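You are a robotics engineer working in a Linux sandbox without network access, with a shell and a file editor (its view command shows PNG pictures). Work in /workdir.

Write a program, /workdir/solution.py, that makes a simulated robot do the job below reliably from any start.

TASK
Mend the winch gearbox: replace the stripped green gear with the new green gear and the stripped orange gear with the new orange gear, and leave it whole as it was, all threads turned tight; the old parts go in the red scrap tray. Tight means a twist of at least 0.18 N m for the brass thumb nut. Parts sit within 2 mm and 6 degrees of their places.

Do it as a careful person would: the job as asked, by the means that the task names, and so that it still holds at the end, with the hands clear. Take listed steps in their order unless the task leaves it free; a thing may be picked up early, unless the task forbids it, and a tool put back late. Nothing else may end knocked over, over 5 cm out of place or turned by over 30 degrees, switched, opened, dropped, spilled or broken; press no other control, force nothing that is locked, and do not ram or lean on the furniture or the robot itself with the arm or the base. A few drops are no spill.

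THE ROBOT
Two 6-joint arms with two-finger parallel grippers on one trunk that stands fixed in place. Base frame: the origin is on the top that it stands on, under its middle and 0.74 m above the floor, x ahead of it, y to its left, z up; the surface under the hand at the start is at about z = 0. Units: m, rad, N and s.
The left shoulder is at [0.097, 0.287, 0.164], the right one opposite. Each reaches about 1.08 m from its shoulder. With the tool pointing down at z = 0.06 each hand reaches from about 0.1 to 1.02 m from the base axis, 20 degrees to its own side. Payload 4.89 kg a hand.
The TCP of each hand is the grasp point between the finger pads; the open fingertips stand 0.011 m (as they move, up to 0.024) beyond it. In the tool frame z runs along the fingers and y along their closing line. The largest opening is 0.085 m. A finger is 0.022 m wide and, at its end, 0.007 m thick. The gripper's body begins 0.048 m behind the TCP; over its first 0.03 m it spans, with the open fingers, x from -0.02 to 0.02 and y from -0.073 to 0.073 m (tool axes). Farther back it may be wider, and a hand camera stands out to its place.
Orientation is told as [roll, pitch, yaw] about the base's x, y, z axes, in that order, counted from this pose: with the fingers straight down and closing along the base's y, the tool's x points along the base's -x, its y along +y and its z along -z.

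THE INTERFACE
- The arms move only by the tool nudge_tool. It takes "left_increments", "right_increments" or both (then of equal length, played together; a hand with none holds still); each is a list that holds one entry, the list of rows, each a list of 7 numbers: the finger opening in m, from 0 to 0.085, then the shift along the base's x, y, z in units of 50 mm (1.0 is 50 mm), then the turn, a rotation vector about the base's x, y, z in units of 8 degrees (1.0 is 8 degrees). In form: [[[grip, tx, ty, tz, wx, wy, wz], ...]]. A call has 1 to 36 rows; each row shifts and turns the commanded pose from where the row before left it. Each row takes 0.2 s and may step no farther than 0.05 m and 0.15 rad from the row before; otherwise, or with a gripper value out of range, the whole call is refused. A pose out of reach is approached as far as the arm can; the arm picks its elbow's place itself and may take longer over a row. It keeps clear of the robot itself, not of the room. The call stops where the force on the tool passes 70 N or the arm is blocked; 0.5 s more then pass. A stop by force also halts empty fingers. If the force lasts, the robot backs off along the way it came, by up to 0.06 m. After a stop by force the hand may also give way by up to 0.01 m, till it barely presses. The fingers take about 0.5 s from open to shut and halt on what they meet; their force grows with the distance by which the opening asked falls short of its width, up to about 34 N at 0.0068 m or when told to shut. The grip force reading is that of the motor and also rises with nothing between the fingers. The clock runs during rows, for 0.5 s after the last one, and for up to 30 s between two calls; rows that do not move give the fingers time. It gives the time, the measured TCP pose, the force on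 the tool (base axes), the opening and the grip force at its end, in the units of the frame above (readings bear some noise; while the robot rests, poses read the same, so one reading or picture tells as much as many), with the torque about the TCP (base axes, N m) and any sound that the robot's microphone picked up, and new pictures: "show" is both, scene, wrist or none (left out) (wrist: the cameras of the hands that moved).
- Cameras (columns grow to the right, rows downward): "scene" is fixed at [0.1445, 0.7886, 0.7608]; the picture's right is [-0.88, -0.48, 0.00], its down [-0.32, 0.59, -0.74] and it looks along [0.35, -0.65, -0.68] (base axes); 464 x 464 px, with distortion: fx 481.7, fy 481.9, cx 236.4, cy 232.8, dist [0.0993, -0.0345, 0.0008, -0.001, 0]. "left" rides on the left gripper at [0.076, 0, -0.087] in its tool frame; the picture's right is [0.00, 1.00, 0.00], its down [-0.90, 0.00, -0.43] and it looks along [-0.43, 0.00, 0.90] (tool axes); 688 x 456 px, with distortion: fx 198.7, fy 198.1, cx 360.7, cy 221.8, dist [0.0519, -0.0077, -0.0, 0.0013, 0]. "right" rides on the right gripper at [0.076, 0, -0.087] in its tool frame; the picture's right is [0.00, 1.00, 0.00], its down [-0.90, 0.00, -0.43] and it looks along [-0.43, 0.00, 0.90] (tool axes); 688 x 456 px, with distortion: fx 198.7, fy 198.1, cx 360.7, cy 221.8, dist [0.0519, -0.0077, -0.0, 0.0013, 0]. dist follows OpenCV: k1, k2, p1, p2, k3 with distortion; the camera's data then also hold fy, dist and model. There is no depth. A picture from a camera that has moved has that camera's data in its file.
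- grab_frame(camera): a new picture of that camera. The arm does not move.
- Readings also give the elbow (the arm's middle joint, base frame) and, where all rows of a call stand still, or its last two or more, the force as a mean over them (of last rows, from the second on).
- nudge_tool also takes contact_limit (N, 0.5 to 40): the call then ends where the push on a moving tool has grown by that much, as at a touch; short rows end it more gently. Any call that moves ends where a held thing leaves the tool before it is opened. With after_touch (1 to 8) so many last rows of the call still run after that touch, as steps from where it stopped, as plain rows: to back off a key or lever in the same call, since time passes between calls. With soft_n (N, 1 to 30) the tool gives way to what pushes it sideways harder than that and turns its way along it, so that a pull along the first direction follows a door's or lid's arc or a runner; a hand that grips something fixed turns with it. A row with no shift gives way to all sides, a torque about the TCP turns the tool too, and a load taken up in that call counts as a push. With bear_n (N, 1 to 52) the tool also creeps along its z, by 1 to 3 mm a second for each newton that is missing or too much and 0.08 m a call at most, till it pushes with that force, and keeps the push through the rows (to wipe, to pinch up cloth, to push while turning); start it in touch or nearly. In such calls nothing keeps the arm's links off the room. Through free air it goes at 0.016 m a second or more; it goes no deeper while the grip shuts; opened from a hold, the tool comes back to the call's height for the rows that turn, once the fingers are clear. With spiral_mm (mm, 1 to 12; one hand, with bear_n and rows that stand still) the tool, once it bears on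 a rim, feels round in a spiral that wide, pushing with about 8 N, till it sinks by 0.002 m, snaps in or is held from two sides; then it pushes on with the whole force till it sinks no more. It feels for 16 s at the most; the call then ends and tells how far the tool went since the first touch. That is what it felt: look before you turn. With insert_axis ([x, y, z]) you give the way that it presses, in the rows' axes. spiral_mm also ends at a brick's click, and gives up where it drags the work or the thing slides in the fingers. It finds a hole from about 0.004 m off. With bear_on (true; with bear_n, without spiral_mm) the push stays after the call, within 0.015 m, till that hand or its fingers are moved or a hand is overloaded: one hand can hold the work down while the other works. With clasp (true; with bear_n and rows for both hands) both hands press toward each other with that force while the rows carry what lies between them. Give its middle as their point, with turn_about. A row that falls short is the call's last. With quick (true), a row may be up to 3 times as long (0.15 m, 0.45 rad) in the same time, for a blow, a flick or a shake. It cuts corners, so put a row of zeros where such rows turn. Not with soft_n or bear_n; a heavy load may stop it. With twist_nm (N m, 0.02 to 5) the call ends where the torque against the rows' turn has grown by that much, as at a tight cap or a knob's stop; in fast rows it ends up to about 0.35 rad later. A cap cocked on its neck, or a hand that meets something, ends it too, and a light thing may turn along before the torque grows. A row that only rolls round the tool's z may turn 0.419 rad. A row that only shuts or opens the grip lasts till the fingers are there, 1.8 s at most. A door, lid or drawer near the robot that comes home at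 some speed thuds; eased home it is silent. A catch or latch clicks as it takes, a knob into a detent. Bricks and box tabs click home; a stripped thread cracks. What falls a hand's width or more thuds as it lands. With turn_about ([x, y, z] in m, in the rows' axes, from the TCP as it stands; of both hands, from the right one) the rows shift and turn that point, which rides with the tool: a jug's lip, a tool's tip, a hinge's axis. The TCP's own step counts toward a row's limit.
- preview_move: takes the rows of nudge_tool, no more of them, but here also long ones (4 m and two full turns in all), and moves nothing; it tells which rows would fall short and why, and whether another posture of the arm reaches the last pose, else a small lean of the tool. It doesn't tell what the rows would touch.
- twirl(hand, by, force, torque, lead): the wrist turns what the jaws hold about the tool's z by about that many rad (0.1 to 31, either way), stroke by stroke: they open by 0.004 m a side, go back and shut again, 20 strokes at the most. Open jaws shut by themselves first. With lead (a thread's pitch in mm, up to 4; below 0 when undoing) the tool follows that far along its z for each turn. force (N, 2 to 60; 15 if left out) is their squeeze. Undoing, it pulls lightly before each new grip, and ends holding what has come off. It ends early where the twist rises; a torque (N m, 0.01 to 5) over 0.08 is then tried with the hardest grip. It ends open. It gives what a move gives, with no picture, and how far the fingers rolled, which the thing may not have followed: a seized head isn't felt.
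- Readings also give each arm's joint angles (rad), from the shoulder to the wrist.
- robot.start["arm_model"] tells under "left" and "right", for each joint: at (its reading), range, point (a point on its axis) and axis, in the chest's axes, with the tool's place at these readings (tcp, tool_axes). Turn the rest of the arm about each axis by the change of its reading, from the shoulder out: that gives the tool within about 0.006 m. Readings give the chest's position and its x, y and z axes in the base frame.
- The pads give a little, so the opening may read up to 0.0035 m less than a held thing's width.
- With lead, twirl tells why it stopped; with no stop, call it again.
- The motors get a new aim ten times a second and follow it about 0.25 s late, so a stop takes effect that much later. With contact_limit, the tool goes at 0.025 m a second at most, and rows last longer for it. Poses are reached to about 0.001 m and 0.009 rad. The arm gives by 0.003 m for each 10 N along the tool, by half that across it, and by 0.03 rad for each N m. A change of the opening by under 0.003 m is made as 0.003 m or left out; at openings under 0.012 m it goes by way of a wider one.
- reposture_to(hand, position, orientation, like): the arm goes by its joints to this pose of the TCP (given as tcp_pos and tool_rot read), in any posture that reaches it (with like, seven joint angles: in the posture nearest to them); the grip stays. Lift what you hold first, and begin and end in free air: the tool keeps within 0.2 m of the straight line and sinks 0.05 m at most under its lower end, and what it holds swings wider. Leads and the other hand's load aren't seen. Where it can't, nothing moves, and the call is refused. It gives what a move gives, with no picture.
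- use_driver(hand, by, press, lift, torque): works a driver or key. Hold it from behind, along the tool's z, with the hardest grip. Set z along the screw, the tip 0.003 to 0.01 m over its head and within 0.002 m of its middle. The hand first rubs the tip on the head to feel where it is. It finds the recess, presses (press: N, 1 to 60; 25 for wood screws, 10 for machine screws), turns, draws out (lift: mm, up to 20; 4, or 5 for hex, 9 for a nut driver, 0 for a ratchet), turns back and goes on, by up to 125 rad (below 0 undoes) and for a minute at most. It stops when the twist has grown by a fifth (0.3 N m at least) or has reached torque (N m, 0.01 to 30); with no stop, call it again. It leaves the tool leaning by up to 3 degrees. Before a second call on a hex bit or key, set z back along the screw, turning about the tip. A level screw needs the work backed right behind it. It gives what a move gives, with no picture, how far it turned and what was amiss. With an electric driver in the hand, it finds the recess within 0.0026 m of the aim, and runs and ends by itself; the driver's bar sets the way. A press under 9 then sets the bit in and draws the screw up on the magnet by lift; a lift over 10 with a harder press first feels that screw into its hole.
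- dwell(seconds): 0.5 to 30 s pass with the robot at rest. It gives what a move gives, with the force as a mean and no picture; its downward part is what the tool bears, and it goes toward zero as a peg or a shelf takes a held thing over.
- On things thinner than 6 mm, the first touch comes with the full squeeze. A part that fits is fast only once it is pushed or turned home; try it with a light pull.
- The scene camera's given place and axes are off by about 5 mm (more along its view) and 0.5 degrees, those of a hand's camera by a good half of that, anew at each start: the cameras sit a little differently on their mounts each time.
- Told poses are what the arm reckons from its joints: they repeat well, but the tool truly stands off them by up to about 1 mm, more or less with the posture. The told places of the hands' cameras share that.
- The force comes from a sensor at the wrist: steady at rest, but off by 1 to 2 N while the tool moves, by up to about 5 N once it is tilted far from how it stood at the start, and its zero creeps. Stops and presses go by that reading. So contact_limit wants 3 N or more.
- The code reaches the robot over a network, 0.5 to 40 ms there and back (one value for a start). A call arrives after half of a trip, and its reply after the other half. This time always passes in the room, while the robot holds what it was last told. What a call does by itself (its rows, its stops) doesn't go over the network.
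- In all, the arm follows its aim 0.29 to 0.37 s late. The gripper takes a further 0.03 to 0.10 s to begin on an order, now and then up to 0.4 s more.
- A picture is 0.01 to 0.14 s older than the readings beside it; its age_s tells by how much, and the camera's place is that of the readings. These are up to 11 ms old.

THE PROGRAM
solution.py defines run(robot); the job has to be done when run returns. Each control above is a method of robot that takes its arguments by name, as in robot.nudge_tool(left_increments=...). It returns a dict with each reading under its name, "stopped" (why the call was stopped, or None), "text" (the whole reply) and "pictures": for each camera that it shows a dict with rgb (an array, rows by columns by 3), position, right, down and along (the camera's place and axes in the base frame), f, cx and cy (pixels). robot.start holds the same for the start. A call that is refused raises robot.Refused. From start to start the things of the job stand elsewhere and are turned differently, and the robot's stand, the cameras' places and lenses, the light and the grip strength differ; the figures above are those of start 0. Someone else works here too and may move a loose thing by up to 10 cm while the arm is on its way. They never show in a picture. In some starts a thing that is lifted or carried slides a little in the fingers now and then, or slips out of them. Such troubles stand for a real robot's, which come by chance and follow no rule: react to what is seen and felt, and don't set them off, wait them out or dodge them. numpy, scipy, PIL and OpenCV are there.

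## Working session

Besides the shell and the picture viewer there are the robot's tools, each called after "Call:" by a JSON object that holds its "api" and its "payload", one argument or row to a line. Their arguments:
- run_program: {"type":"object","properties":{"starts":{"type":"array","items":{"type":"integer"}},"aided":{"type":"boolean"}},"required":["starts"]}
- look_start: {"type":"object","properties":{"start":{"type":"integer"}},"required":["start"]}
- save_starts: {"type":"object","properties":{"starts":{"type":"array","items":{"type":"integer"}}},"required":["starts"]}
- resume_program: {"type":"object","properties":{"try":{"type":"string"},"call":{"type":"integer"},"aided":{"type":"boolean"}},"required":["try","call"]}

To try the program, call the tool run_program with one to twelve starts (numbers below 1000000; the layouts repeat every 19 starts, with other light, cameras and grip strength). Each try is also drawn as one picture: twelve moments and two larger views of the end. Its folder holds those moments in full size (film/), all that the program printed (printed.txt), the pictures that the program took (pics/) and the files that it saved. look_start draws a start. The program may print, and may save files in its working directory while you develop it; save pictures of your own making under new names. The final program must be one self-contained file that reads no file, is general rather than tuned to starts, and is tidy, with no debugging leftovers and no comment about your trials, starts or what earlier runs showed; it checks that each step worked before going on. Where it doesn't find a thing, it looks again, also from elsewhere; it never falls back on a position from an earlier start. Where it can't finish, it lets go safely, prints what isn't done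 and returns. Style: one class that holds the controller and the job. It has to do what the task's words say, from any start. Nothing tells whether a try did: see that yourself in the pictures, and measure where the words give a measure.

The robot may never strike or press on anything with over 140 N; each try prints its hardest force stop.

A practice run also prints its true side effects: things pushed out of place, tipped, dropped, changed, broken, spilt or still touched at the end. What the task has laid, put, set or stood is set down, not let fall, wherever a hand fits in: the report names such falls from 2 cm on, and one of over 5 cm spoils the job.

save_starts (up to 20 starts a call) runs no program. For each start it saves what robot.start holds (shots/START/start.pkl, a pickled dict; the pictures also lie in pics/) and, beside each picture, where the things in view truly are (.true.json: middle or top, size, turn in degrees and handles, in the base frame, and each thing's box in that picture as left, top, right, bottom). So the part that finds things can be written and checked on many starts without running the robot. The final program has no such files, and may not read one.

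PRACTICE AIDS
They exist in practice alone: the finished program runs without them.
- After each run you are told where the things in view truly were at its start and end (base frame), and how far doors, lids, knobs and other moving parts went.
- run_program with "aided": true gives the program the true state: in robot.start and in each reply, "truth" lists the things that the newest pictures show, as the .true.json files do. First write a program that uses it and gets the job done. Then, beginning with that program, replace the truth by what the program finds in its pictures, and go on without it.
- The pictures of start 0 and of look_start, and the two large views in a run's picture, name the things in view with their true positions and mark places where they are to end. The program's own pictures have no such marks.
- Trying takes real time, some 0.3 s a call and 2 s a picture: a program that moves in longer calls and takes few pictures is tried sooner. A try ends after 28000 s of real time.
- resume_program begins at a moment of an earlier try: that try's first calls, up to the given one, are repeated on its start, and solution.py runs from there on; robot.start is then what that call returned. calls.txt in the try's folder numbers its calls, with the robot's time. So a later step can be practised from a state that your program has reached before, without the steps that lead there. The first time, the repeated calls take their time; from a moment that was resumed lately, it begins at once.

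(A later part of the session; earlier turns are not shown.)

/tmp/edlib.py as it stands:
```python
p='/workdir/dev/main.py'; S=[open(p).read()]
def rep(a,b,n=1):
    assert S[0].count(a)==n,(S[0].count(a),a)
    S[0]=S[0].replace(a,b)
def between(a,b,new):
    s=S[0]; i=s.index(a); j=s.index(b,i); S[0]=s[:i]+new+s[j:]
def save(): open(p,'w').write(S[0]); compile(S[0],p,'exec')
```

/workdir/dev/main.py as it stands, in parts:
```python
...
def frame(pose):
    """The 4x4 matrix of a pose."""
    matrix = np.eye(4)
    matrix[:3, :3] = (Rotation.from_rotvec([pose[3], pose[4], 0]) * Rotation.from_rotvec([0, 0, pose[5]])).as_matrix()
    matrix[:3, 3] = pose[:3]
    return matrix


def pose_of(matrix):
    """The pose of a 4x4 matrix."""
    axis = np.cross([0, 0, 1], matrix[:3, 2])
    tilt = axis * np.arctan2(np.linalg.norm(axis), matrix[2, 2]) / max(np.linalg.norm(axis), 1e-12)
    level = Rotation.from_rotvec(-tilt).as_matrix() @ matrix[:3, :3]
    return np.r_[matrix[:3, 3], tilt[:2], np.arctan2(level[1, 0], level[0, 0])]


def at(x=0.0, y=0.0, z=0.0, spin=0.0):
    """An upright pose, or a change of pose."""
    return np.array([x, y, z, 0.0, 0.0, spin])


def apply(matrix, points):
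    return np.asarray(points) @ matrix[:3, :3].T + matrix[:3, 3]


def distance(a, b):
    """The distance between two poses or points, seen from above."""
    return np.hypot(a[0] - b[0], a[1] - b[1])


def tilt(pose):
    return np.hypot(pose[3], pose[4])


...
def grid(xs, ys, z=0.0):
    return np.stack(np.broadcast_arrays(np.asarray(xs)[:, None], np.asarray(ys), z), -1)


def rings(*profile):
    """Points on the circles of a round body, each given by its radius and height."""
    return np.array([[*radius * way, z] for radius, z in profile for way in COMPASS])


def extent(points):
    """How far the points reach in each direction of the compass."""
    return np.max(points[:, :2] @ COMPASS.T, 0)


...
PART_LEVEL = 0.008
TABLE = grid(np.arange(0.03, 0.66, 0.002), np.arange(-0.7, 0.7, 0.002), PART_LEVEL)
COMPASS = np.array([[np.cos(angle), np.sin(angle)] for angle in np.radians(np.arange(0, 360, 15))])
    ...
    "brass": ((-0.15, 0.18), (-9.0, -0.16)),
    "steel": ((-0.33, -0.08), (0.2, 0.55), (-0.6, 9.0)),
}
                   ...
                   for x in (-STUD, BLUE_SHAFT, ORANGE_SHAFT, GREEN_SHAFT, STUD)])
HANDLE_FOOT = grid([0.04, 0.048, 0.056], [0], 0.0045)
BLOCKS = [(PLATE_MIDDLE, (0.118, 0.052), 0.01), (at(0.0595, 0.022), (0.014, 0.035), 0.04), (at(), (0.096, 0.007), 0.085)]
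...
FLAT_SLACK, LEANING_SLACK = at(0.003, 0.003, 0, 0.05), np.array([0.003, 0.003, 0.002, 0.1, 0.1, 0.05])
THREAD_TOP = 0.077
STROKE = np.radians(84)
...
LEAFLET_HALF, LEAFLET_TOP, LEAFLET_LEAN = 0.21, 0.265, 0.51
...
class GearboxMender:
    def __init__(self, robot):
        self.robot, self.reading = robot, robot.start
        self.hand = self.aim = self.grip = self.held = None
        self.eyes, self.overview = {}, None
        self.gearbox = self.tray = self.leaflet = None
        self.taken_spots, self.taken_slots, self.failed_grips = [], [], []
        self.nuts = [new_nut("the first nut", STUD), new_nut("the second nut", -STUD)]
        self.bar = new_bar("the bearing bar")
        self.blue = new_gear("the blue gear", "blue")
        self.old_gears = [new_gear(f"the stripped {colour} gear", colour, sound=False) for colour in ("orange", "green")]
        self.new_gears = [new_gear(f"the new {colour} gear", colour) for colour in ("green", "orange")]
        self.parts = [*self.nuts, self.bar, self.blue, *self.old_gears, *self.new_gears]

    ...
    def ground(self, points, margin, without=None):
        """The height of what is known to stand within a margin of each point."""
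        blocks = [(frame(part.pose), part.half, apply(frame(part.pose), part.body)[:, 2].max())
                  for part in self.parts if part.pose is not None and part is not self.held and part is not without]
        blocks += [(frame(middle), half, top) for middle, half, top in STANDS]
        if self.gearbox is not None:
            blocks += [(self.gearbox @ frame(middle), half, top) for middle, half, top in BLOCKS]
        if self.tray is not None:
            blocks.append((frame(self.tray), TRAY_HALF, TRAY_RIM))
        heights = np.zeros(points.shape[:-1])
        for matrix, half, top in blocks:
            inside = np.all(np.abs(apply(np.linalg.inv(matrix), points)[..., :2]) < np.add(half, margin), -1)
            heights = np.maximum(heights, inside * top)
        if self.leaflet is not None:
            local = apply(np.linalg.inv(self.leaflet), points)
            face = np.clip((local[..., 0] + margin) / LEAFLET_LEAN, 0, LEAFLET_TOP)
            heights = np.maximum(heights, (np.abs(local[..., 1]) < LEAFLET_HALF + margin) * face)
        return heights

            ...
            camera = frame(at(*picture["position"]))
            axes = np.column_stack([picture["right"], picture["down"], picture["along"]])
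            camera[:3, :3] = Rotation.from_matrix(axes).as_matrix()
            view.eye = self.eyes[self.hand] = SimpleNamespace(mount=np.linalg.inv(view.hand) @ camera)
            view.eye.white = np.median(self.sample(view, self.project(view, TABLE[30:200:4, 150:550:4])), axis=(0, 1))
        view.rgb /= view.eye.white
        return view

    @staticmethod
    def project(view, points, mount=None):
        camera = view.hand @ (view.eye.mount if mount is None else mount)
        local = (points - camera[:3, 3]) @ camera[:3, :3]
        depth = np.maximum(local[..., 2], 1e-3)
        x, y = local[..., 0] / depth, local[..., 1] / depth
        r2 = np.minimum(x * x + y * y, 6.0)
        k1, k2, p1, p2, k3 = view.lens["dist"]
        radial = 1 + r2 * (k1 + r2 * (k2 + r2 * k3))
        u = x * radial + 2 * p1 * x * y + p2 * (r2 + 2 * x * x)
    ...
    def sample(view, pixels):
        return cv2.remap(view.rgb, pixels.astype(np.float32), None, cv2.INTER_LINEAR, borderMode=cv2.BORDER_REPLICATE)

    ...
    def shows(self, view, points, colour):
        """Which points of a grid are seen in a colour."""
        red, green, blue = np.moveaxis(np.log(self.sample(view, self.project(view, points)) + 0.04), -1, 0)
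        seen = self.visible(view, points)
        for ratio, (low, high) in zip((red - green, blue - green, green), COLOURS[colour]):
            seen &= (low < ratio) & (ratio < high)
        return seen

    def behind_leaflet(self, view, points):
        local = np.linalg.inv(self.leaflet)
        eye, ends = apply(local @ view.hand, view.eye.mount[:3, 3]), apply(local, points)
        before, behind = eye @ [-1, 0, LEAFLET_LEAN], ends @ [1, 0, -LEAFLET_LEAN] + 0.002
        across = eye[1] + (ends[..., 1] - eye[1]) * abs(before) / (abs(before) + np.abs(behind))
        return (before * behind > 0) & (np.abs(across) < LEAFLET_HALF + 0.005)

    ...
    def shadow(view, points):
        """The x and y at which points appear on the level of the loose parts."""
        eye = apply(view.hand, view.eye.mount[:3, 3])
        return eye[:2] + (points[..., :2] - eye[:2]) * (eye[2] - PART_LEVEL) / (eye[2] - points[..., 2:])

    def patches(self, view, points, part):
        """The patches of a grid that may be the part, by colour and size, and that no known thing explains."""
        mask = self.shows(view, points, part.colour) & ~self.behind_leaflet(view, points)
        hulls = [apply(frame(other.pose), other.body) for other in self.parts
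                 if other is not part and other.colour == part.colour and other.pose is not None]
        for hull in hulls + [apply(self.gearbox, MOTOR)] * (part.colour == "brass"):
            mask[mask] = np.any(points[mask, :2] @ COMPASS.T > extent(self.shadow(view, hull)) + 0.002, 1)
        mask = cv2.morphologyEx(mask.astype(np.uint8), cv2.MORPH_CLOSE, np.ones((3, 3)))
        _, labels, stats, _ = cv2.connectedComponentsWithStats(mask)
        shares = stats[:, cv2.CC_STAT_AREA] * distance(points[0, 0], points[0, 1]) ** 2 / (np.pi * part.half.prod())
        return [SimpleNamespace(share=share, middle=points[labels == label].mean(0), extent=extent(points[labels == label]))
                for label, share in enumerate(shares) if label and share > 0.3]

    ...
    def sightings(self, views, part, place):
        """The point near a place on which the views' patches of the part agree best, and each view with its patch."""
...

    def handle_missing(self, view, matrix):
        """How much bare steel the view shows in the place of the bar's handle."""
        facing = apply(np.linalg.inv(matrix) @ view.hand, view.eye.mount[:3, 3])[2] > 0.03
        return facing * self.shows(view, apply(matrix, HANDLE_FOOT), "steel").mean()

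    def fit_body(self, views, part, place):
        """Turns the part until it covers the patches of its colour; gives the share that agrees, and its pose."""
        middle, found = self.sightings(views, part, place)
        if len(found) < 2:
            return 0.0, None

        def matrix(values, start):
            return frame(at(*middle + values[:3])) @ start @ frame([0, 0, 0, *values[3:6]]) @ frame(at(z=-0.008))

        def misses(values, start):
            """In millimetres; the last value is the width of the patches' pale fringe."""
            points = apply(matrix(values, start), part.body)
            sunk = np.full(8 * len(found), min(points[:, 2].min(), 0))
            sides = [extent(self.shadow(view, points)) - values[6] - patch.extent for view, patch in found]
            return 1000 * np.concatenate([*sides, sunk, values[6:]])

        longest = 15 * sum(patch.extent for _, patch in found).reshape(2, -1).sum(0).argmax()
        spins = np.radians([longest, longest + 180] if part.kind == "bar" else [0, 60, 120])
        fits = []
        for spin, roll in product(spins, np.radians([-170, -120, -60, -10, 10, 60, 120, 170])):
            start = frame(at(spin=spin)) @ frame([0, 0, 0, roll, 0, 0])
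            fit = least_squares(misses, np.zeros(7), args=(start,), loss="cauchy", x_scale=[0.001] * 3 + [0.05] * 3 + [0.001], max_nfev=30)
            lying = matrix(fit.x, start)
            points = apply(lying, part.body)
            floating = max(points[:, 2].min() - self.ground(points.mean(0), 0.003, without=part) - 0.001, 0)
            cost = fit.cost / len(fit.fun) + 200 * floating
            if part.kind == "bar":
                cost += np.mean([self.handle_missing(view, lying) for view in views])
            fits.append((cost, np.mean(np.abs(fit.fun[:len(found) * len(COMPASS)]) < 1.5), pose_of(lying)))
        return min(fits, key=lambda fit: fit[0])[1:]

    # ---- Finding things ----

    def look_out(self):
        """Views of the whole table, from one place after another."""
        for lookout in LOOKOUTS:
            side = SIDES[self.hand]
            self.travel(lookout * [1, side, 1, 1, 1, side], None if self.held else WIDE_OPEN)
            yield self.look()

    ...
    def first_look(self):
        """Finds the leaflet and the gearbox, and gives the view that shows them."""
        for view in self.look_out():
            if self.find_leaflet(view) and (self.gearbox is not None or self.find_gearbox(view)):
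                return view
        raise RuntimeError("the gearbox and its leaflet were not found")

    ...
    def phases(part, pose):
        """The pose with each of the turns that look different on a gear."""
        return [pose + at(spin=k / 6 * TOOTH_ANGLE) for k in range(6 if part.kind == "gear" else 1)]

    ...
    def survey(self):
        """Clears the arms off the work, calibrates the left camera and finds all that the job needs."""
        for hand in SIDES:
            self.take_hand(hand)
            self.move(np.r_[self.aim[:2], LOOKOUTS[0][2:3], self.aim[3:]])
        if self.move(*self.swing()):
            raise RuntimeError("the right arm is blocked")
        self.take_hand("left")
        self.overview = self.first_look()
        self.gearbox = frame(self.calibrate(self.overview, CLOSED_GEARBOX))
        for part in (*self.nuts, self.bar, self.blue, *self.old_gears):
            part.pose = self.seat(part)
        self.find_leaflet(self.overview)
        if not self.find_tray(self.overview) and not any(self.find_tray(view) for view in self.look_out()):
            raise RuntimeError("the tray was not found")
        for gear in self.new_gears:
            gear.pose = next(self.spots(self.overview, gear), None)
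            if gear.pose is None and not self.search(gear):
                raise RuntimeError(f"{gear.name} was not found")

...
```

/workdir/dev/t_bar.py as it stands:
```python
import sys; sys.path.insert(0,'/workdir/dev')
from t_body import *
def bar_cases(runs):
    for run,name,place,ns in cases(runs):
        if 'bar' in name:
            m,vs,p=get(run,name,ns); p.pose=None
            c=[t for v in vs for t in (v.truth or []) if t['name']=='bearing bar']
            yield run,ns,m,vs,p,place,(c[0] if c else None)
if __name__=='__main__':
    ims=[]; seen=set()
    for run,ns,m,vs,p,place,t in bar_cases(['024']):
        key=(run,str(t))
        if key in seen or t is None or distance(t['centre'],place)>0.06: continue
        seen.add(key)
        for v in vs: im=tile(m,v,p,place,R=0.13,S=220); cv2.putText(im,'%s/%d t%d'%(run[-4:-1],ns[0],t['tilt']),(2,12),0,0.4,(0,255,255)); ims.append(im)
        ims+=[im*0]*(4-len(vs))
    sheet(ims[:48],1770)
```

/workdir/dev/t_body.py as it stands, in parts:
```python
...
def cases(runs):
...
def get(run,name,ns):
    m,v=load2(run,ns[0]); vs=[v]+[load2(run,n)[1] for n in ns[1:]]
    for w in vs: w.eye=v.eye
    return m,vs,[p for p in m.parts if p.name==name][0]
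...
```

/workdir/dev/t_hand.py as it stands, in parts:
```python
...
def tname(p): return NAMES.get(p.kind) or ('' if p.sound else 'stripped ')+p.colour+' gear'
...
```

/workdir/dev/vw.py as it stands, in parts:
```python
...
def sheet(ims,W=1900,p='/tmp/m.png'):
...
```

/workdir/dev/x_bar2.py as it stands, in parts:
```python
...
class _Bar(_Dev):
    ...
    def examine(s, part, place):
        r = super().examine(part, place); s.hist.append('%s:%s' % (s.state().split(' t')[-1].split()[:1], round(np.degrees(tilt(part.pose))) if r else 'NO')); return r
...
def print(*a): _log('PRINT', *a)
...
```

View /tmp/m.png

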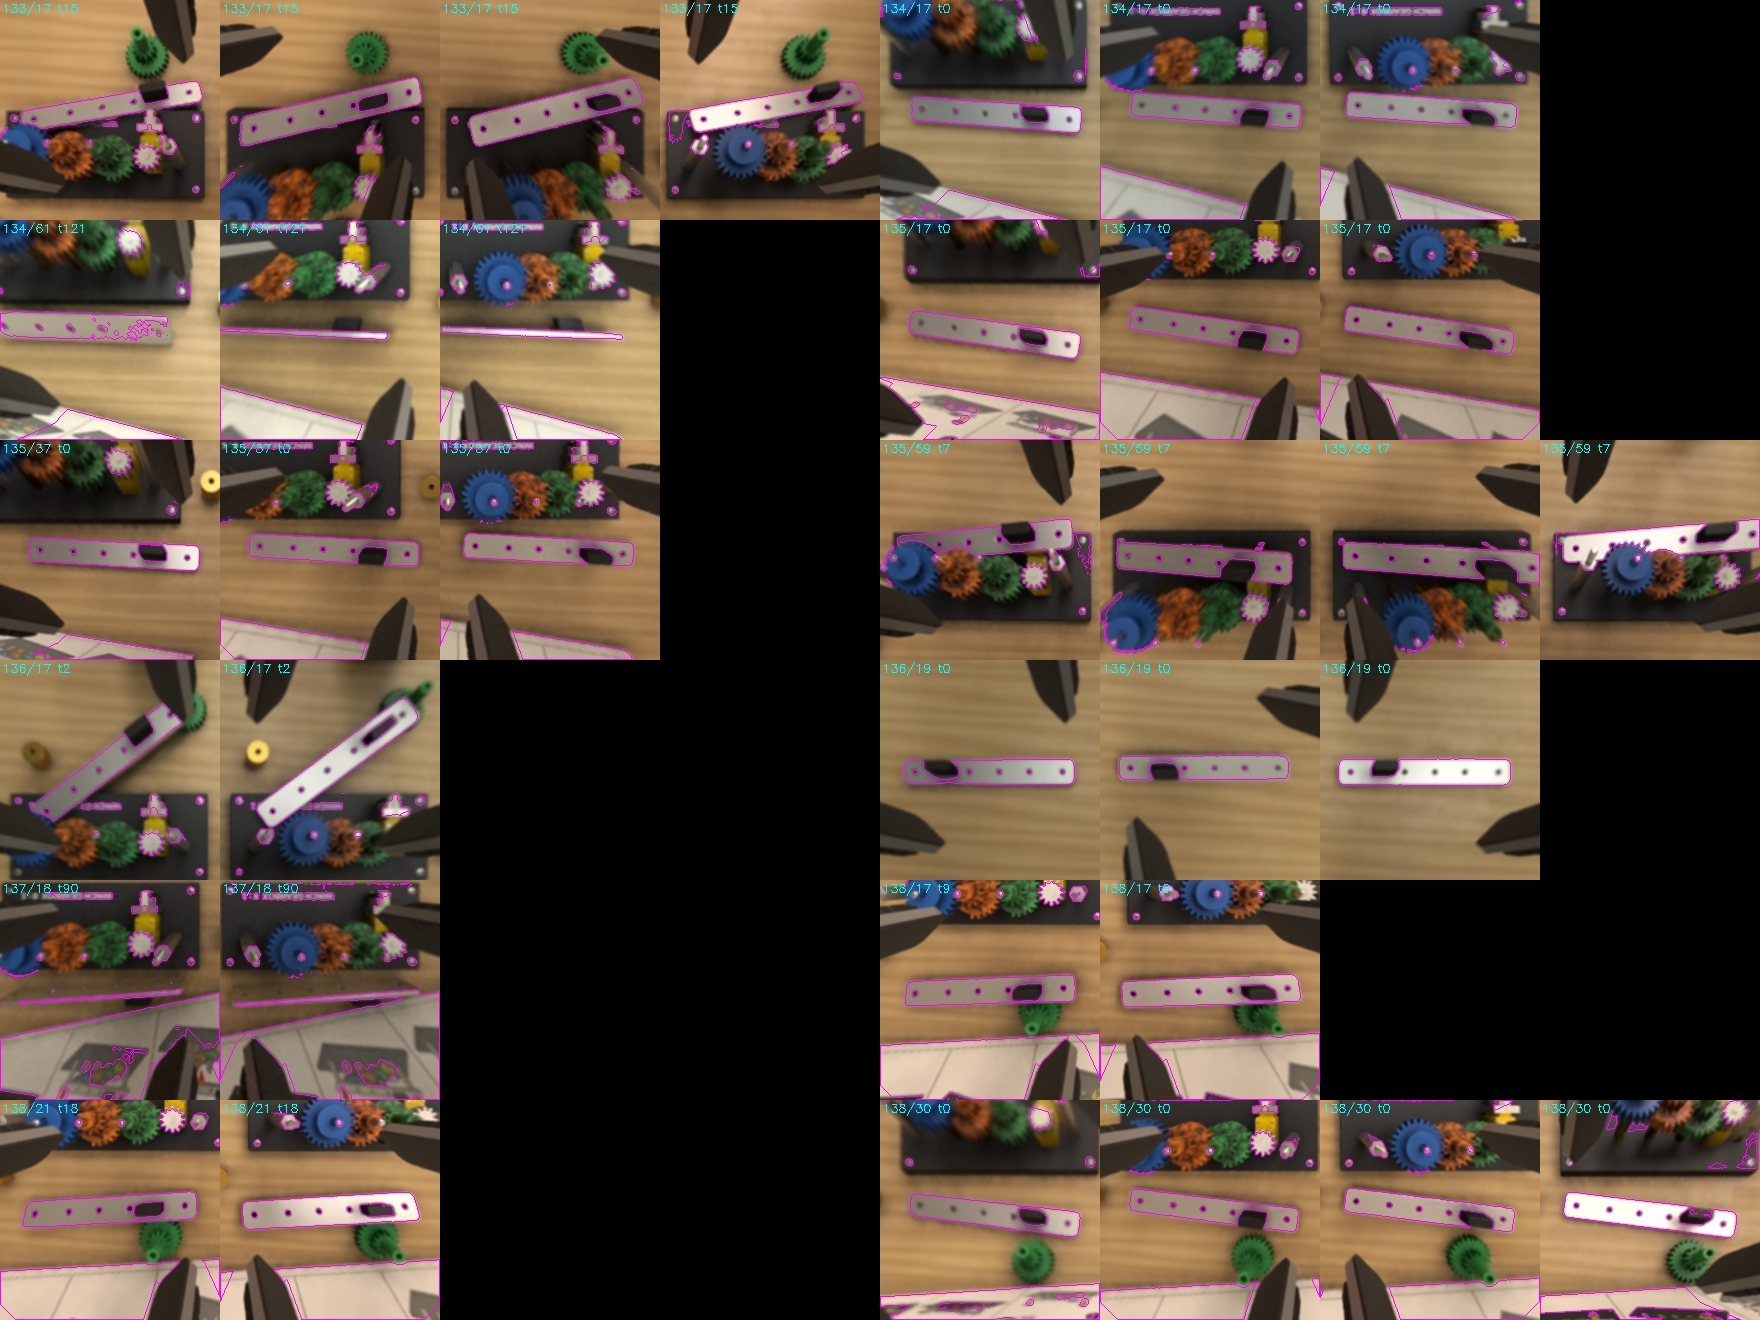

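```bash
cd /workdir; cat > /tmp/e3.py <<'E'
from edlib import *
rep('''TABLE = grid(np.arange(0.03, 0.66, 0.002)''','''TABLE = grid(np.arange(0.03, 0.8, 0.002)''')
rep('''        self.eyes, self.overview = {}, None
''','''        self.eyes, self.overview, self.wall = {}, None, np.inf
''')
rep('''        heights = np.zeros(points.shape[:-1])
''','''        heights = 1.0 * (points[..., 0] + margin > self.wall)
''')
rep('''        self.overview = self.first_look()
''','''        self.overview = self.first_look()
        self.wall = TABLE[self.shows(self.overview, TABLE, "wood").mean(1) > 0.1, 0, 0].max()
''')
rep('''    def behind_leaflet(self, view, points):''','''    def behind_leaflet(self, view, points, margin):''')
rep('''ends @ [1, 0, -LEAFLET_LEAN] + 0.002''','''ends @ [1, 0, -LEAFLET_LEAN] + margin''')
rep('''(np.abs(across) < LEAFLET_HALF + 0.005)''','''(np.abs(across) < LEAFLET_HALF + 0.01 + margin)''')
rep('''        mask = self.shows(view, points, part.colour) & ~self.behind_leaflet(view, points)
''','''        mask = self.shows(view, points, part.colour) & (points[..., 0] < self.wall - 0.01)
        mask &= ~self.behind_leaflet(view, points, 0.01 if part.colour == "steel" else -0.003)
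''')
rep('''    "steel": (''','''    "black": ((-9.0, 9.0), (-9.0, 9.0), (-9.0, -0.8)),
    "steel": (''')
rep('''HANDLE_FOOT = grid([0.04, 0.048, 0.056], [0], 0.0045)''','''HANDLE = grid([0.04, 0.048, 0.056], [0], 0.014)''')
between('''    def handle_missing(self''','''    # ---- Finding things''','''    def handle_missing(self, view, matrix):
        """Above 0 if the view should show the bar's handle and does not, below 0 if it shows it."""
        facing = apply(np.linalg.inv(matrix) @ view.hand, view.eye.mount[:3, 3])[2] > 0
        black = self.shows(view, apply(matrix, HANDLE), "black").mean()
        return facing * (1 - black) - black

    def fit_body(self, views, part, place):
        """Turns the part until it covers the patches of its colour; gives the share that agrees, and its pose."""
        middle, found = self.sightings(views, part, place)
        if len(found) < 2:
            return 0.0, None
        coloured = part.body[:, 2] < (0.01 if part.kind == "bar" else 1)
        support = self.ground(middle, 0.003, without=part)

        def matrix(values, start):
            return frame(at(*middle + values[:3])) @ start @ frame([0, 0, 0, *values[3:6]]) @ frame(at(z=-0.008))

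        def misses(values, start):
            """In millimetres; the last value is the width of the patches' pale fringe."""
            points = apply(matrix(values, start), part.body)
            lowest = points[:, 2].min()
            afloat = np.full(8 * len(found), lowest - np.clip(lowest, 0, support))
            sides = [extent(self.shadow(view, points[coloured])) - values[6] - patch.extent for view, patch in found]
            return 1000 * np.concatenate([*sides, afloat, values[6:]])

        longest = 15 * sum(patch.extent for _, patch in found).reshape(2, -1).sum(0).argmax()
        spins = np.radians([longest, longest + 180] if part.kind == "bar" else [0, 60, 120])
        fits = []
        for spin, roll in product(spins, np.radians([-170, -120, -60, -10, 10, 60, 120, 170])):
            start, values = frame(at(spin=spin)) @ frame([0, 0, 0, roll, 0, 0]), np.zeros(7)
            for loss in ("soft_l1", "cauchy"):
                fit = least_squares(misses, values, args=(start,), loss=loss, x_scale=BODY_STEPS, max_nfev=20)
                values = fit.x
            cost = fit.cost / len(fit.fun)
            if part.kind == "bar":
                cost += np.mean([self.handle_missing(view, matrix(values, start)) for view in views]) / 2
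            fits.append((cost, np.mean(np.abs(fit.fun[:len(found) * len(COMPASS)]) < 1.5), pose_of(matrix(values, start))))
        return min(fits, key=lambda fit: fit[0])[1:]

''')
rep('''THREAD_TOP = ''','''BODY_STEPS = [0.005, 0.005, 0.005, 0.1, 0.1, 0.1, 0.001]
THREAD_TOP = ''')
save()
E
cd /tmp; python3 e3.py; cd /workdir; cat > dev/t_bar2.py <<'E'
import sys; sys.path.insert(0,'/workdir/dev')
from t_bar import *
from multiprocessing import Pool
def one(c):
    run,name,place,ns=c; m,vs,p=get(run,name,ns); p.pose=None; m.look_round=lambda *_:vs
    c=[t for v in vs for t in (v.truth or []) if t['name']==tname(p)]
    t=min(c,key=lambda t:distance(t['centre'],place)) if c else None
    near=t is not None and distance(t['centre'],place)<(0.07 if p.kind=='bar' else 0.04)
    b=[]; qs=[]; f=m.fit; fb=m.fit_body
    def fit(*a,**kw): r=f(*a,**kw); qs.append(r[0]); return r
    def fitb(*a): r=fb(*a); b.append('%.2f t%.0f'%(r[0],np.degrees(tilt(r[1])) if r[1] is not None else -1)); return r
    m.fit=fit; m.fit_body=fitb; ok=m.examine(p,place); n=len(m.phases(p,place))
    if ok: c=apply(frame(p.pose),[0,0,p.body[:,2].max()/2]); tl=np.degrees(tilt(p.pose))
    good=(not ok and not near) or (ok and near and np.linalg.norm(c-t['centre'])<0.006 and abs(tl-t['tilt'])<(8 if t['tilt']<40 else 20))
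    return good,'%s %s/%d n%d %s %s %s %s | %s'%('  ' if good else '!!',run[:3]+run[9:-1],ns[0],len(ns),name[4:],b[0],['%.2f'%max(qs[i:i+n]) for i in range(0,len(qs),n)],'%s t%.0f'%(np.round(c*1e3),tl) if ok else 'NO',t and ('near' if near else 'far',np.round(np.array(t['centre'])*1e3).tolist(),t['tilt']))
if __name__=='__main__':
    cs=[c for c in cases(sys.argv[2:]) if ('bar' in c[1])==(sys.argv[1]=='bar')]
    rs=Pool(2).map(one,cs)
    for g,l in rs:
        if not g: print(l)
    print(sum(g for g,_ in rs),'of',len(rs)); open('/tmp/all.txt','w').write('\n'.join(l for _,l in rs))
E
time python3 dev/t_bar2.py bar 024 023
```

```text
!! 023133/45 n4 bearing bar 0.50 t173 [] [287.  53.   9.] t173 | ('near', [278.0, 47.0, 29.0], 6)
!! 023133/72 n4 bearing bar 0.41 t172 [] NO | ('near', [278.0, 47.0, 29.0], 6)
!! 023134/23 n3 bearing bar 0.31 t9 [] NO | ('near', [420.0, 39.0, 10.0], 0)
!! 023135/23 n3 bearing bar 0.42 t8 [] NO | ('near', [390.0, -71.0, 10.0], 0)
!! 023135/38 n3 bearing bar 0.38 t10 [] NO | ('near', [367.0, -60.0, 10.0], 0)
!! 023135/53 n3 bearing bar 0.32 t10 [] NO | ('near', [379.0, -60.0, 10.0], 0)
!! 023138/23 n3 bearing bar 0.36 t176 [] NO | ('near', [272.0, -7.0, 20.0], 0)
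!! 023138/35 n3 bearing bar 0.25 t176 [] NO | ('near', [265.0, 20.0, 32.0], 132)
!! 023138/40 n3 bearing bar 0.28 t172 [] NO | ('near', [265.0, 20.0, 32.0], 132)
!! 023138/54 n4 bearing bar 0.22 t166 [] NO | ('near', [265.0, 20.0, 32.0], 132)
!! 023138/59 n3 bearing bar 0.33 t157 [] NO | ('near', [265.0, 20.0, 32.0], 132)
!! 023139/22 n2 bearing bar 0.23 t10 [] NO | ('near', [430.0, 40.0, 10.0], 0)
!! 023139/36 n2 bearing bar 0.31 t10 [] NO | ('near', [430.0, 30.0, 10.0], 0)
!! 023139/55 n4 bearing bar 0.29 t10 [] NO | ('near', [388.0, 32.0, 10.0], 0)
!! 023139/73 n4 bearing bar 0.20 t8 [] NO | ('near', [388.0, 32.0, 10.0], 0)
!! 023140/26 n2 bearing bar 0.19 t2 [] NO | ('near', [165.0, 20.0, 10.0], 0)
!! 023140/40 n3 bearing bar 0.67 t44 [] [219.  19.  29.] t44 | ('near', [222.0, 19.0, 28.0], 68)
!! 023140/45 n3 bearing bar 0.35 t29 [] NO | ('near', [222.0, 19.0, 28.0], 68)
!! 023140/49 n4 bearing bar 0.43 t79 [] NO | ('near', [222.0, 19.0, 28.0], 68)
!! 023140/63 n4 bearing bar 0.58 t138 [] [232.  21.  20.] t138 | ('near', [222.0, 19.0, 28.0], 68)
!! 023140/68 n4 bearing bar 0.53 t45 [] [219.  19.  27.] t45 | ('near', [222.0, 19.0, 28.0], 68)
!! 023140/73 n4 bearing bar 0.44 t40 [] NO | ('near', [222.0, 19.0, 28.0], 68)
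!! 024134/17 n3 bearing bar 0.43 t3 [] NO | ('near', [402.0, 41.0, 10.0], 0)
!! 024135/17 n3 bearing bar 0.44 t8 [] NO | ('near', [383.0, -78.0, 10.0], 0)
!! 024135/20 n2 bearing bar 0.54 t173 [] [379. -79.   6.] t173 | ('far', [383.0, -78.0, 10.0], 0)
!! 024135/23 n2 bearing bar 0.65 t0 ['0.74'] [383. -77.  10.] t0 | ('far', [383.0, -78.0, 10.0], 0)
!! 024136/19 n3 bearing bar 0.58 t8 ['0.50', '0.52'] [373. 326.  12.] t8 | ('near', [371.0, 327.0, 10.0], 0)
!! 024137/18 n2 bearing bar 0.00 t-1 [] NO | ('near', [349.0, 32.0, 15.0], 90)
!! 024137/22 n2 bearing bar 0.00 t-1 [] NO | ('near', [349.0, 32.0, 15.0], 90)
!! 024137/58 n2 bearing bar 0.00 t-1 [] NO | ('near', [349.0, 32.0, 15.0], 90)
!! 024138/42 n3 bearing bar 0.44 t10 [] NO | ('near', [419.0, -25.0, 10.0], 0)
!! 024138/53 n2 bearing bar 0.60 t173 [] [417. -24.   6.] t173 | ('far', [419.0, -25.0, 10.0], 0)
!! 024138/71 n3 bearing bar 0.44 t8 [] NO | ('near', [265.0, -23.0, 29.0], 11)
!! 024138/83 n4 bearing bar 0.42 t6 [] NO | ('near', [398.0, -10.0, 10.0], 0)
!! 024138/103 n4 bearing bar 0.53 t150 [] [411.  -6.  11.] t150 | ('near', [417.0, -5.0, 10.0], 121)
36 of 71
real	0m17.577s
user	0m32.497s
sys	0m0.977s
```

```bash
cd /workdir; cat > /tmp/t2.py <<'E'
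import sys; sys.path.insert(0,'/workdir/dev')
from t_bar import *
np.set_printoptions(precision=1)
for run,ns,m,vs,p,place,t in bar_cases(['024_start13[45]']):
    if ns[0]!=17: continue
    q,pose=m.fit(vs,p.outline,at(*t['centre'][:2],0,np.radians(t['yaw']+180)),FLAT_SLACK); print(run,q,P(pose))
    mid,found=m.sightings(vs,p,place); print(mid*1e3, len(found))
    for v,pa in found:
        pts=apply(frame(pose),p.body[p.body[:,2]<0.01]); print('%.2f'%pa.share,(extent(m.shadow(v,pts))-pa.extent)*1e3)
E
python3 /tmp/t2.py
```

```text
024_start134/ 0.5645833333333333 [402.4 41.5 0.0 | 0.0 0.0 85.9]
[399.2  36.8  10. ] 3
1.14 [2.  3.  3.8 3.8 2.8 1.2 0.5 1.5 2.5 2.5 1.9 0.6 1.9 2.9 3.6 4.1 3.6 2.8 3.  4.  4.7 4.6 3.8 3.1]
1.08 [  2.2   3.1   3.9   4.4   3.4   2.1   1.4   3.1   4.3   4.3   4.    3.  -13.1 -21.6 -28.2 -32.1 -33.7 -33.  -28.  -15.8  -2.4   5.4   4.8   3.4]
1.11 [2.2 4.2 4.8 5.2 4.4 2.9 2.2 3.  3.5 3.9 2.5 1.8 1.8 2.9 3.6 3.6 3.1 1.8 1.4 2.  3.  3.2 2.9 1.9]
024_start135/ 0.55 [382.8 -76.9 0.0 | 0.0 0.0 81.6]
[380.  -79.5  10. ] 3
1.17 [ 2.1  3.1  3.8  3.8  2.8  1.4  1.5  1.4  1.6  2.   1.1 -0.1  3.   4.   4.7  5.2  4.1  2.4  3.7  4.7  5.2  5.   4.1  3.1]
1.04 [2.3 3.2 4.  4.4 3.5 1.9 2.7 4.  4.9 5.1 4.5 3.1 3.6 3.4 3.5 4.  2.8 1.5 3.3 4.1 4.6 4.8 4.  2.4]
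1.06 [2.3 3.8 4.9 5.2 4.5 3.2 3.4 4.3 4.9 5.2 3.6 3.1 2.6 3.9 4.4 4.3 3.2 1.5 1.7 1.8 2.3 2.6 2.1 1.2]
```

```bash
cd /workdir; cat > /tmp/e4.py <<'E'
from edlib import *
rep('''HANDLE = ''','''BAR_FACE = np.vstack([rings((0.005, 0.00225)) + [x, y, 0] for x in (-0.0983, 0.0983) for y in (-0.01, 0.01)])
HANDLE = ''')
rep('''        coloured = part.body[:, 2] < (0.01 if part.kind == "bar" else 1)
        support = self.ground(middle, 0.003, without=part)
''','''        coloured = BAR_FACE if part.kind == "bar" else part.body
        support = self.ground(middle, 0.003, without=part) + 0.002
''')
rep('''            points = apply(matrix(values, start), part.body)
            lowest = points[:, 2].min()
''','''            lying = matrix(values, start)
            points, lowest = apply(lying, coloured), apply(lying, part.body)[:, 2].min()
''')
rep('''points[coloured])''','''points)''')
between('''        shares = stats[''','''    @staticmethod
    def silhouette''','''        step = distance(points[0, 0], points[0, 1])
        shares = stats[:, cv2.CC_STAT_AREA] * step ** 2 / (np.pi * part.half.prod())
        lengths = np.hypot(stats[:, cv2.CC_STAT_WIDTH], stats[:, cv2.CC_STAT_HEIGHT]) * step
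        return [SimpleNamespace(share=share, middle=points[labels == label].mean(0), extent=extent(points[labels == label]))
                for label, share in enumerate(shares) if label and (share > 0.3 or lengths[label] > 0.15)]

''')
save()
E
cd /tmp; python3 e4.py; cd /workdir; sed -i "s/(0.07 if p.kind/(0.12 if p.kind/" dev/t_bar2.py; python3 dev/t_bar2.py bar 024 023
```

```text
!! 023133/45 n4 bearing bar 0.49 t168 [] [287.  54.  13.] t168 | ('near', [278.0, 47.0, 29.0], 6)
!! 023133/72 n4 bearing bar 0.41 t169 [] NO | ('near', [278.0, 47.0, 29.0], 6)
!! 023138/23 n3 bearing bar 0.31 t8 [] NO | ('near', [272.0, -7.0, 20.0], 0)
!! 023138/35 n3 bearing bar 0.31 t175 [] NO | ('near', [265.0, 20.0, 32.0], 132)
!! 023138/40 n3 bearing bar 0.19 t168 [] NO | ('near', [265.0, 20.0, 32.0], 132)
!! 023138/54 n4 bearing bar 0.19 t166 [] NO | ('near', [265.0, 20.0, 32.0], 132)
!! 023138/59 n3 bearing bar 0.40 t143 [] NO | ('near', [265.0, 20.0, 32.0], 132)
!! 023140/26 n2 bearing bar 0.29 t4 [] NO | ('near', [165.0, 20.0, 10.0], 0)
!! 023140/45 n3 bearing bar 0.38 t33 [] NO | ('near', [222.0, 19.0, 28.0], 68)
!! 023140/49 n4 bearing bar 0.47 t42 [] [222.  24.  29.] t42 | ('near', [222.0, 19.0, 28.0], 68)
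!! 023140/63 n4 bearing bar 0.44 t34 [] NO | ('near', [222.0, 19.0, 28.0], 68)
!! 023140/68 n4 bearing bar 0.39 t45 [] NO | ('near', [222.0, 19.0, 28.0], 68)
!! 023140/73 n4 bearing bar 0.50 t40 [] [221.  20.  31.] t40 | ('near', [222.0, 19.0, 28.0], 68)
!! 024134/27 n2 bearing bar 0.10 t161 [] NO | ('near', [399.0, 29.0, 10.0], 121)
!! 024134/38 n4 bearing bar 0.44 t67 [] NO | ('near', [399.0, 29.0, 10.0], 121)
!! 024134/61 n3 bearing bar 0.47 t146 [] [399.  28.  12.] t146 | ('near', [399.0, 29.0, 10.0], 121)
!! 024135/20 n2 bearing bar 0.71 t174 [] [379. -79.   6.] t174 | ('near', [383.0, -78.0, 10.0], 0)
!! 024135/23 n2 bearing bar 0.60 t173 [] [380. -77.   6.] t173 | ('near', [383.0, -78.0, 10.0], 0)
!! 024137/18 n2 bearing bar 0.33 t160 [] NO | ('near', [349.0, 32.0, 15.0], 90)
!! 024137/22 n2 bearing bar 0.52 t37 [] [355.  34.  17.] t37 | ('near', [349.0, 32.0, 15.0], 90)
!! 024137/29 n3 bearing bar 0.00 t-1 [] NO | ('near', [349.0, 32.0, 15.0], 90)
!! 024137/58 n2 bearing bar 0.44 t152 [] NO | ('near', [349.0, 32.0, 15.0], 90)
!! 024138/34 n2 bearing bar 0.52 t163 [] [415. -23.  28.] t163 | ('near', [419.0, -25.0, 10.0], 0)
!! 024138/53 n2 bearing bar 0.17 t68 [] NO | ('near', [419.0, -25.0, 10.0], 0)
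!! 024138/113 n2 bearing bar 0.29 t90 [] NO | ('near', [417.0, -5.0, 10.0], 121)
!! 024138/116 n2 bearing bar 0.54 t67 [] [490. 106.  43.] t67 | ('far', [417.0, -5.0, 10.0], 121)
!! 024138/134 n2 bearing bar 0.54 t67 [] [484. 107.  53.] t67 | ('far', [417.0, -5.0, 10.0], 121)
44 of 71
```

```bash
cd /workdir; cat > /tmp/t3.py <<'E'
import sys,time; sys.path.insert(0,'/workdir/dev')
from t_bar import *
from scipy.optimize import differential_evolution
from multiprocessing import Pool
def skin(x0,x1,y0,y1,z0,z1,nx):
    """rows: point, area-weighted normal"""
    xs=x0+(np.arange(nx)+0.5)/nx*(x1-x0); dx=(x1-x0)/nx; rows=[]
    C=[(y0,z0),(y1,z0),(y1,z1),(y0,z1),(y0,z0)]
    for a,b in zip(C,C[1:]):
        a,b=np.array(a),np.array(b); n=int(np.ceil(np.linalg.norm(b-a)/0.006))
        for k in range(n):
            p=a+(k+0.5)/n*(b-a); d=(b-a)/n
            rows+=[[x,*p,0,d[1]*dx,-d[0]*dx] for x in xs]
    return np.array(rows)
S=skin(-0.1033,0.1033,-0.015,0.015,0,0.0045,int(sys.argv[3]) if len(sys.argv)>3 else 20)
under=(S[:,0]>0.03)&(S[:,0]<0.066)&(S[:,2]>0.004)
S=S[~under]
H=grid([0.038,0.048,0.058],[0],0.014).reshape(-1,3)
NEG=float(sys.argv[1]); HW=float(sys.argv[2])
def fit_bar(m,views,p,place):
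    support=m.ground(place[:3],0.03)
    def parts(values):
        turns=Rotation.from_euler('xyz',values[3:].T).as_matrix().transpose(0,2,1); org=values[:3].T[:,None]
        pts,nor,han=org+S[:,:3]@turns,S[:,3:]@turns,org+H@turns
        good=bad=hs=0
        for v in views:
            rays=apply(v.hand,v.eye.mount[:3,3])-org; rays/=np.linalg.norm(rays,axis=2,keepdims=True)
            area=np.maximum(np.sum(nor*rays,-1),0)/0.0062; st=m.shows(v,pts,'steel')&~m.behind_leaflet(v,pts,0.01)
            good=good+np.sum(area*st,1); bad=bad+np.sum(area*~st,1)
            black=m.shows(v,han,'black').mean(1); hs=hs+black-(np.sum(turns[:,2]*rays[:,0],1)>0)*(1-black)
        low=(org+p.body@turns)[...,2].min(1)
        return good/len(views),bad/len(views),hs/len(views),np.abs(low-np.clip(low,0,support))
    def cost(values):
        g,b,h,f=parts(values); return -(g-NEG*b+HW*h-20*f)
    B=[(place[0]-0.08,place[0]+0.08),(place[1]-0.08,place[1]+0.08),(0,0.07),(-np.pi,np.pi),(-0.4,0.4),(-np.pi,np.pi)]
    r=differential_evolution(cost,B,vectorized=True,updating='deferred',polish=False,seed=0,popsize=25,maxiter=150,tol=0.003,recombination=0.9,strategy=STR)
    M=frame(at(*r.x[:3])); M[:3,:3]=Rotation.from_euler('xyz',r.x[3:]).as_matrix()
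    return pose_of(M),[x[0] for x in parts(r.x[:,None])],r.nit
STR=sys.argv[4] if len(sys.argv)>4 else 'best1bin'
def one(c):
    run,name,place,ns=c; m,vs,p=get(run,name,ns); p.pose=None
    c=[t for v in vs for t in (v.truth or []) if t['name']==tname(p)]
    if not c or len(vs)<2: return None
    t=c[0]; near=distance(t['centre'],place)<0.09; t0=time.time()
    pose,sc,nit=fit_bar(m,vs,p,place); c=apply(frame(pose),[0,0,0.01]); tl=np.degrees(tilt(pose))
    good=near and np.linalg.norm(c-t['centre'])<0.006 and abs(tl-t['tilt'])<(8 if t['tilt']<40 else 20)
    return good,near,'%s %s/%d n%d g%.2f b%.2f h%.2f it%d %.1fs %s t%.0f | %s'%('  ' if good else '!!' if near else 'far',run[:3]+run[9:-1],ns[0],len(ns),*sc[:3],nit,time.time()-t0,np.round(c*1e3),tl,(np.round(np.array(t['centre'])*1e3).tolist(),t['tilt']))
if __name__=='__main__':
    rs=[r for r in Pool(2).map(one,[c for c in cases(['023','024']) if 'bar' in c[1]]) if r]
    for g,n,l in rs:
        if not g: print(l)
    print(sum(g for g,n,_ in rs),'of',sum(n for g,n,_ in rs)); open('/tmp/all.txt','w').write('\n'.join(l for *_,l in rs))
E
time OMP_NUM_THREADS=1 python3 /tmp/t3.py 0.5 0.15
```

```text
far 023133/66 n3 g0.73 b0.09 h0.00 it71 0.9s [ 650. -688.    9.] t171 | ([278.0, 47.0, 29.0], 6)
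!! 023135/23 n3 g0.57 b0.10 h0.00 it97 1.2s [ 465. -118.   26.] t113 | ([390.0, -71.0, 10.0], 0)
!! 023135/38 n3 g0.53 b0.17 h1.00 it96 1.2s [366. -58.  10.] t136 | ([367.0, -60.0, 10.0], 0)
!! 023135/53 n3 g0.60 b0.22 h1.00 it111 1.5s [377. -58.   4.] t174 | ([379.0, -60.0, 10.0], 0)
far 023136/33 n3 g0.21 b0.17 h0.67 it133 1.6s [223. -70.  12.] t124 | ([353.0, -44.0, 18.0], 49)
!! 023137/76 n2 g0.82 b0.06 h0.00 it87 0.8s [194.   2.  13.] t167 | ([190.0, 4.0, 9.0], 178)
!! 023138/23 n3 g0.57 b0.26 h0.11 it105 1.3s [273.  -7.   8.] t164 | ([272.0, -7.0, 20.0], 0)
!! 023138/35 n3 g0.22 b0.37 h1.00 it150 1.8s [281. -45.  22.] t54 | ([265.0, 20.0, 32.0], 132)
!! 023138/40 n3 g0.24 b0.21 h0.22 it117 1.4s [297.  39.  36.] t135 | ([265.0, 20.0, 32.0], 132)
!! 023139/22 n2 g0.80 b0.08 h0.00 it91 0.8s [493.  82.  28.] t116 | ([430.0, 40.0, 10.0], 0)
!! 023139/36 n2 g0.72 b0.15 h0.50 it76 0.6s [491.   5.  33.] t120 | ([430.0, 30.0, 10.0], 0)
!! 023139/55 n4 g0.54 b0.29 h1.00 it111 1.7s [391.  33.   6.] t173 | ([388.0, 32.0, 10.0], 0)
!! 023140/26 n2 g0.75 b0.11 h0.83 it88 0.7s [166.  23.  10.] t130 | ([165.0, 20.0, 10.0], 0)
!! 023140/40 n3 g0.32 b0.30 h1.00 it150 1.8s [238.  19.  29.] t119 | ([222.0, 19.0, 28.0], 68)
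!! 023140/45 n3 g0.39 b0.35 h0.89 it113 1.4s [234.  20.  17.] t151 | ([222.0, 19.0, 28.0], 68)
!! 023140/63 n4 g0.24 b0.26 h1.00 it115 1.8s [247.  14.  27.] t72 | ([222.0, 19.0, 28.0], 68)
!! 023140/68 n4 g0.24 b0.28 h1.00 it115 1.8s [234.  22.  23.] t114 | ([222.0, 19.0, 28.0], 68)
!! 023140/73 n4 g0.36 b0.23 h0.92 it82 1.3s [234.  20.  21.] t130 | ([222.0, 19.0, 28.0], 68)
!! 024133/17 n4 g0.65 b0.18 h0.92 it94 1.5s [263.  99.  10.] t173 | ([261.0, 96.0, 19.0], 15)
!! 024134/17 n3 g0.45 b0.18 h0.44 it122 1.5s [481.  -8.  43.] t110 | ([402.0, 41.0, 10.0], 0)
far 024134/27 n2 g0.89 b0.00 h0.00 it41 0.4s [484. -76.  32.] t145 | ([399.0, 29.0, 10.0], 121)
far 024134/32 n3 g0.10 b0.29 h1.00 it114 1.4s [288.  51.  22.] t125 | ([399.0, 29.0, 10.0], 121)
far 024134/38 n4 g0.21 b0.29 h0.75 it124 2.0s [276.  29.  11.] t118 | ([399.0, 29.0, 10.0], 121)
far 024134/43 n2 g0.89 b0.00 h0.00 it45 0.4s [ 472. -123.   37.] t146 | ([399.0, 29.0, 10.0], 121)
!! 024134/61 n3 g0.38 b0.25 h0.00 it131 1.6s [473.  24.  50.] t103 | ([399.0, 29.0, 10.0], 121)
!! 024135/17 n3 g0.54 b0.15 h0.22 it89 1.1s [ 465. -107.   22.] t113 | ([383.0, -78.0, 10.0], 0)
!! 024135/20 n2 g0.89 b0.00 h0.00 it38 0.4s [ 448. -173.   27.] t138 | ([383.0, -78.0, 10.0], 0)
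!! 024135/23 n2 g0.89 b0.00 h0.00 it40 0.4s [ 454. -142.   34.] t145 | ([383.0, -78.0, 10.0], 0)
!! 024135/59 n4 g0.67 b0.14 h0.00 it77 1.2s [238. -69.  20.] t171 | ([238.0, -70.0, 33.0], 7)
!! 024136/17 n2 g0.76 b0.08 h0.17 it82 0.8s [185. -63.   8.] t176 | ([187.0, -63.0, 24.0], 2)
!! 024136/19 n3 g0.57 b0.25 h1.00 it86 1.1s [377. 323.   8.] t164 | ([371.0, 327.0, 10.0], 0)
far 024136/38 n3 g0.44 b0.18 h0.00 it85 1.1s [476.  87.  11.] t123 | ([371.0, 327.0, 10.0], 0)
!! 024137/18 n2 g0.89 b0.00 h0.00 it58 0.5s [379.  82.  30.] t123 | ([349.0, 32.0, 15.0], 90)
!! 024137/22 n2 g0.89 b0.00 h0.00 it41 0.4s [383.  43.  33.] t149 | ([349.0, 32.0, 15.0], 90)
far 024137/24 n4 g0.21 b0.29 h0.17 it150 2.5s [307.  11.  62.] t126 | ([349.0, 32.0, 15.0], 90)
far 024137/29 n3 g0.12 b0.16 h0.89 it131 1.7s [308.  40.  49.] t117 | ([349.0, 32.0, 15.0], 90)
!! 024137/58 n2 g0.87 b0.02 h0.00 it90 0.8s [376.  78.  29.] t123 | ([349.0, 32.0, 15.0], 90)
far 024137/65 n3 g0.27 b0.35 h1.00 it150 1.9s [314. -21.  36.] t18 | ([349.0, 32.0, 15.0], 90)
!! 024138/17 n2 g0.79 b0.12 h0.00 it86 0.8s [516.   7.  24.] t124 | ([448.0, -37.0, 16.0], 9)
!! 024138/21 n2 g0.75 b0.16 h0.00 it72 0.6s [514.   6.  22.] t124 | ([439.0, -37.0, 14.0], 18)
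!! 024138/30 n4 g0.62 b0.23 h1.00 it107 1.7s [419. -23.   2.] t174 | ([419.0, -25.0, 10.0], 0)
far 024138/34 n2 g0.89 b0.00 h0.00 it40 0.4s [511.  44.  27.] t153 | ([419.0, -25.0, 10.0], 0)
!! 024138/42 n3 g0.52 b0.14 h0.00 it101 1.3s [513.  85.  18.] t111 | ([419.0, -25.0, 10.0], 0)
far 024138/53 n2 g0.89 b0.00 h0.00 it40 0.4s [512.  49.  21.] t139 | ([419.0, -25.0, 10.0], 0)
!! 024138/96 n4 g0.30 b0.20 h0.33 it79 1.2s [496.  25.  40.] t105 | ([417.0, -5.0, 10.0], 121)
!! 024138/103 n4 g0.30 b0.20 h0.25 it116 1.8s [499.  -4.  35.] t105 | ([417.0, -5.0, 10.0], 121)
far 024138/107 n4 g0.20 b0.33 h0.50 it142 2.4s [357.  -2.  64.] t91 | ([417.0, -5.0, 10.0], 121)
far 024138/113 n2 g0.89 b0.00 h0.00 it42 0.4s [517. -38.  23.] t156 | ([417.0, -5.0, 10.0], 121)
far 024138/116 n2 g0.90 b0.00 h0.00 it41 0.3s [509. 116.  21.] t139 | ([417.0, -5.0, 10.0], 121)
!! 024138/122 n4 g0.30 b0.20 h0.25 it150 2.3s [493.  31.  42.] t107 | ([417.0, -5.0, 10.0], 121)
!! 024138/127 n4 g0.33 b0.17 h0.17 it123 2.0s [501.  51.  33.] t106 | ([417.0, -5.0, 10.0], 121)
far 024138/134 n2 g0.89 b0.00 h0.00 it39 0.3s [510.  99.  21.] t138 | ([417.0, -5.0, 10.0], 121)
far 024138/137 n2 g0.89 b0.00 h0.00 it39 0.4s [518. -61.  23.] t140 | ([417.0, -5.0, 10.0], 121)
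far 024138/139 n4 g0.17 b0.31 h0.75 it121 2.0s [288.  -9.  12.] t124 | ([417.0, -5.0, 10.0], 121)
15 of 51
real	0m44.597s
user	1m21.562s
sys	0m0.158s
```

```bash
cd /workdir; cat > /tmp/t4.py <<'E'
import sys; sys.path.insert(0,'/workdir/dev')
from t_bar import *
want=sys.argv[1:]; ims=[]
for run,ns,m,vs,p,place,t in bar_cases(['023','024']):
    tag='%s/%d'%(run[:3]+run[9:-1],ns[0])
    if tag not in want: continue
    ag,pose=m.fit_body(vs,p,place); R=0.15; S=220
    for v in vs:
        pts=np.r_[place[:2],0.008]+grid(np.linspace(-R,R,S),np.linspace(-R,R,S))
        im=np.clip(m.sample(v,m.project(v,pts))*v.eye.white,0,255).astype(np.uint8)
        mask=(m.shows(v,pts,'steel')&~m.behind_leaflet(v,pts,0.01)).astype('u1')
        cv2.drawContours(im,cv2.findContours(mask,cv2.RETR_LIST,cv2.CHAIN_APPROX_NONE)[0],-1,(255,0,255),1)
        if pose is not None:
            q=(m.shadow(v,apply(frame(pose),BAR_FACE))-place[:2]+R)/(2*R)*(S-1)
            cv2.polylines(im,[cv2.convexHull(np.int32(q[:,::-1]))],True,(0,255,255),1)
        cv2.putText(im,tag+' %.2f'%ag,(2,12),0,0.4,(0,255,0)); ims.append(im)
    ims+=[im*0]*(4-len(vs))
sheet(ims,1770)
E
python3 /tmp/t4.py 023133/45 023138/23 023138/54 023140/26 023140/49 024135/20 024138/116 024138/34
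```

```text
(no output)
```

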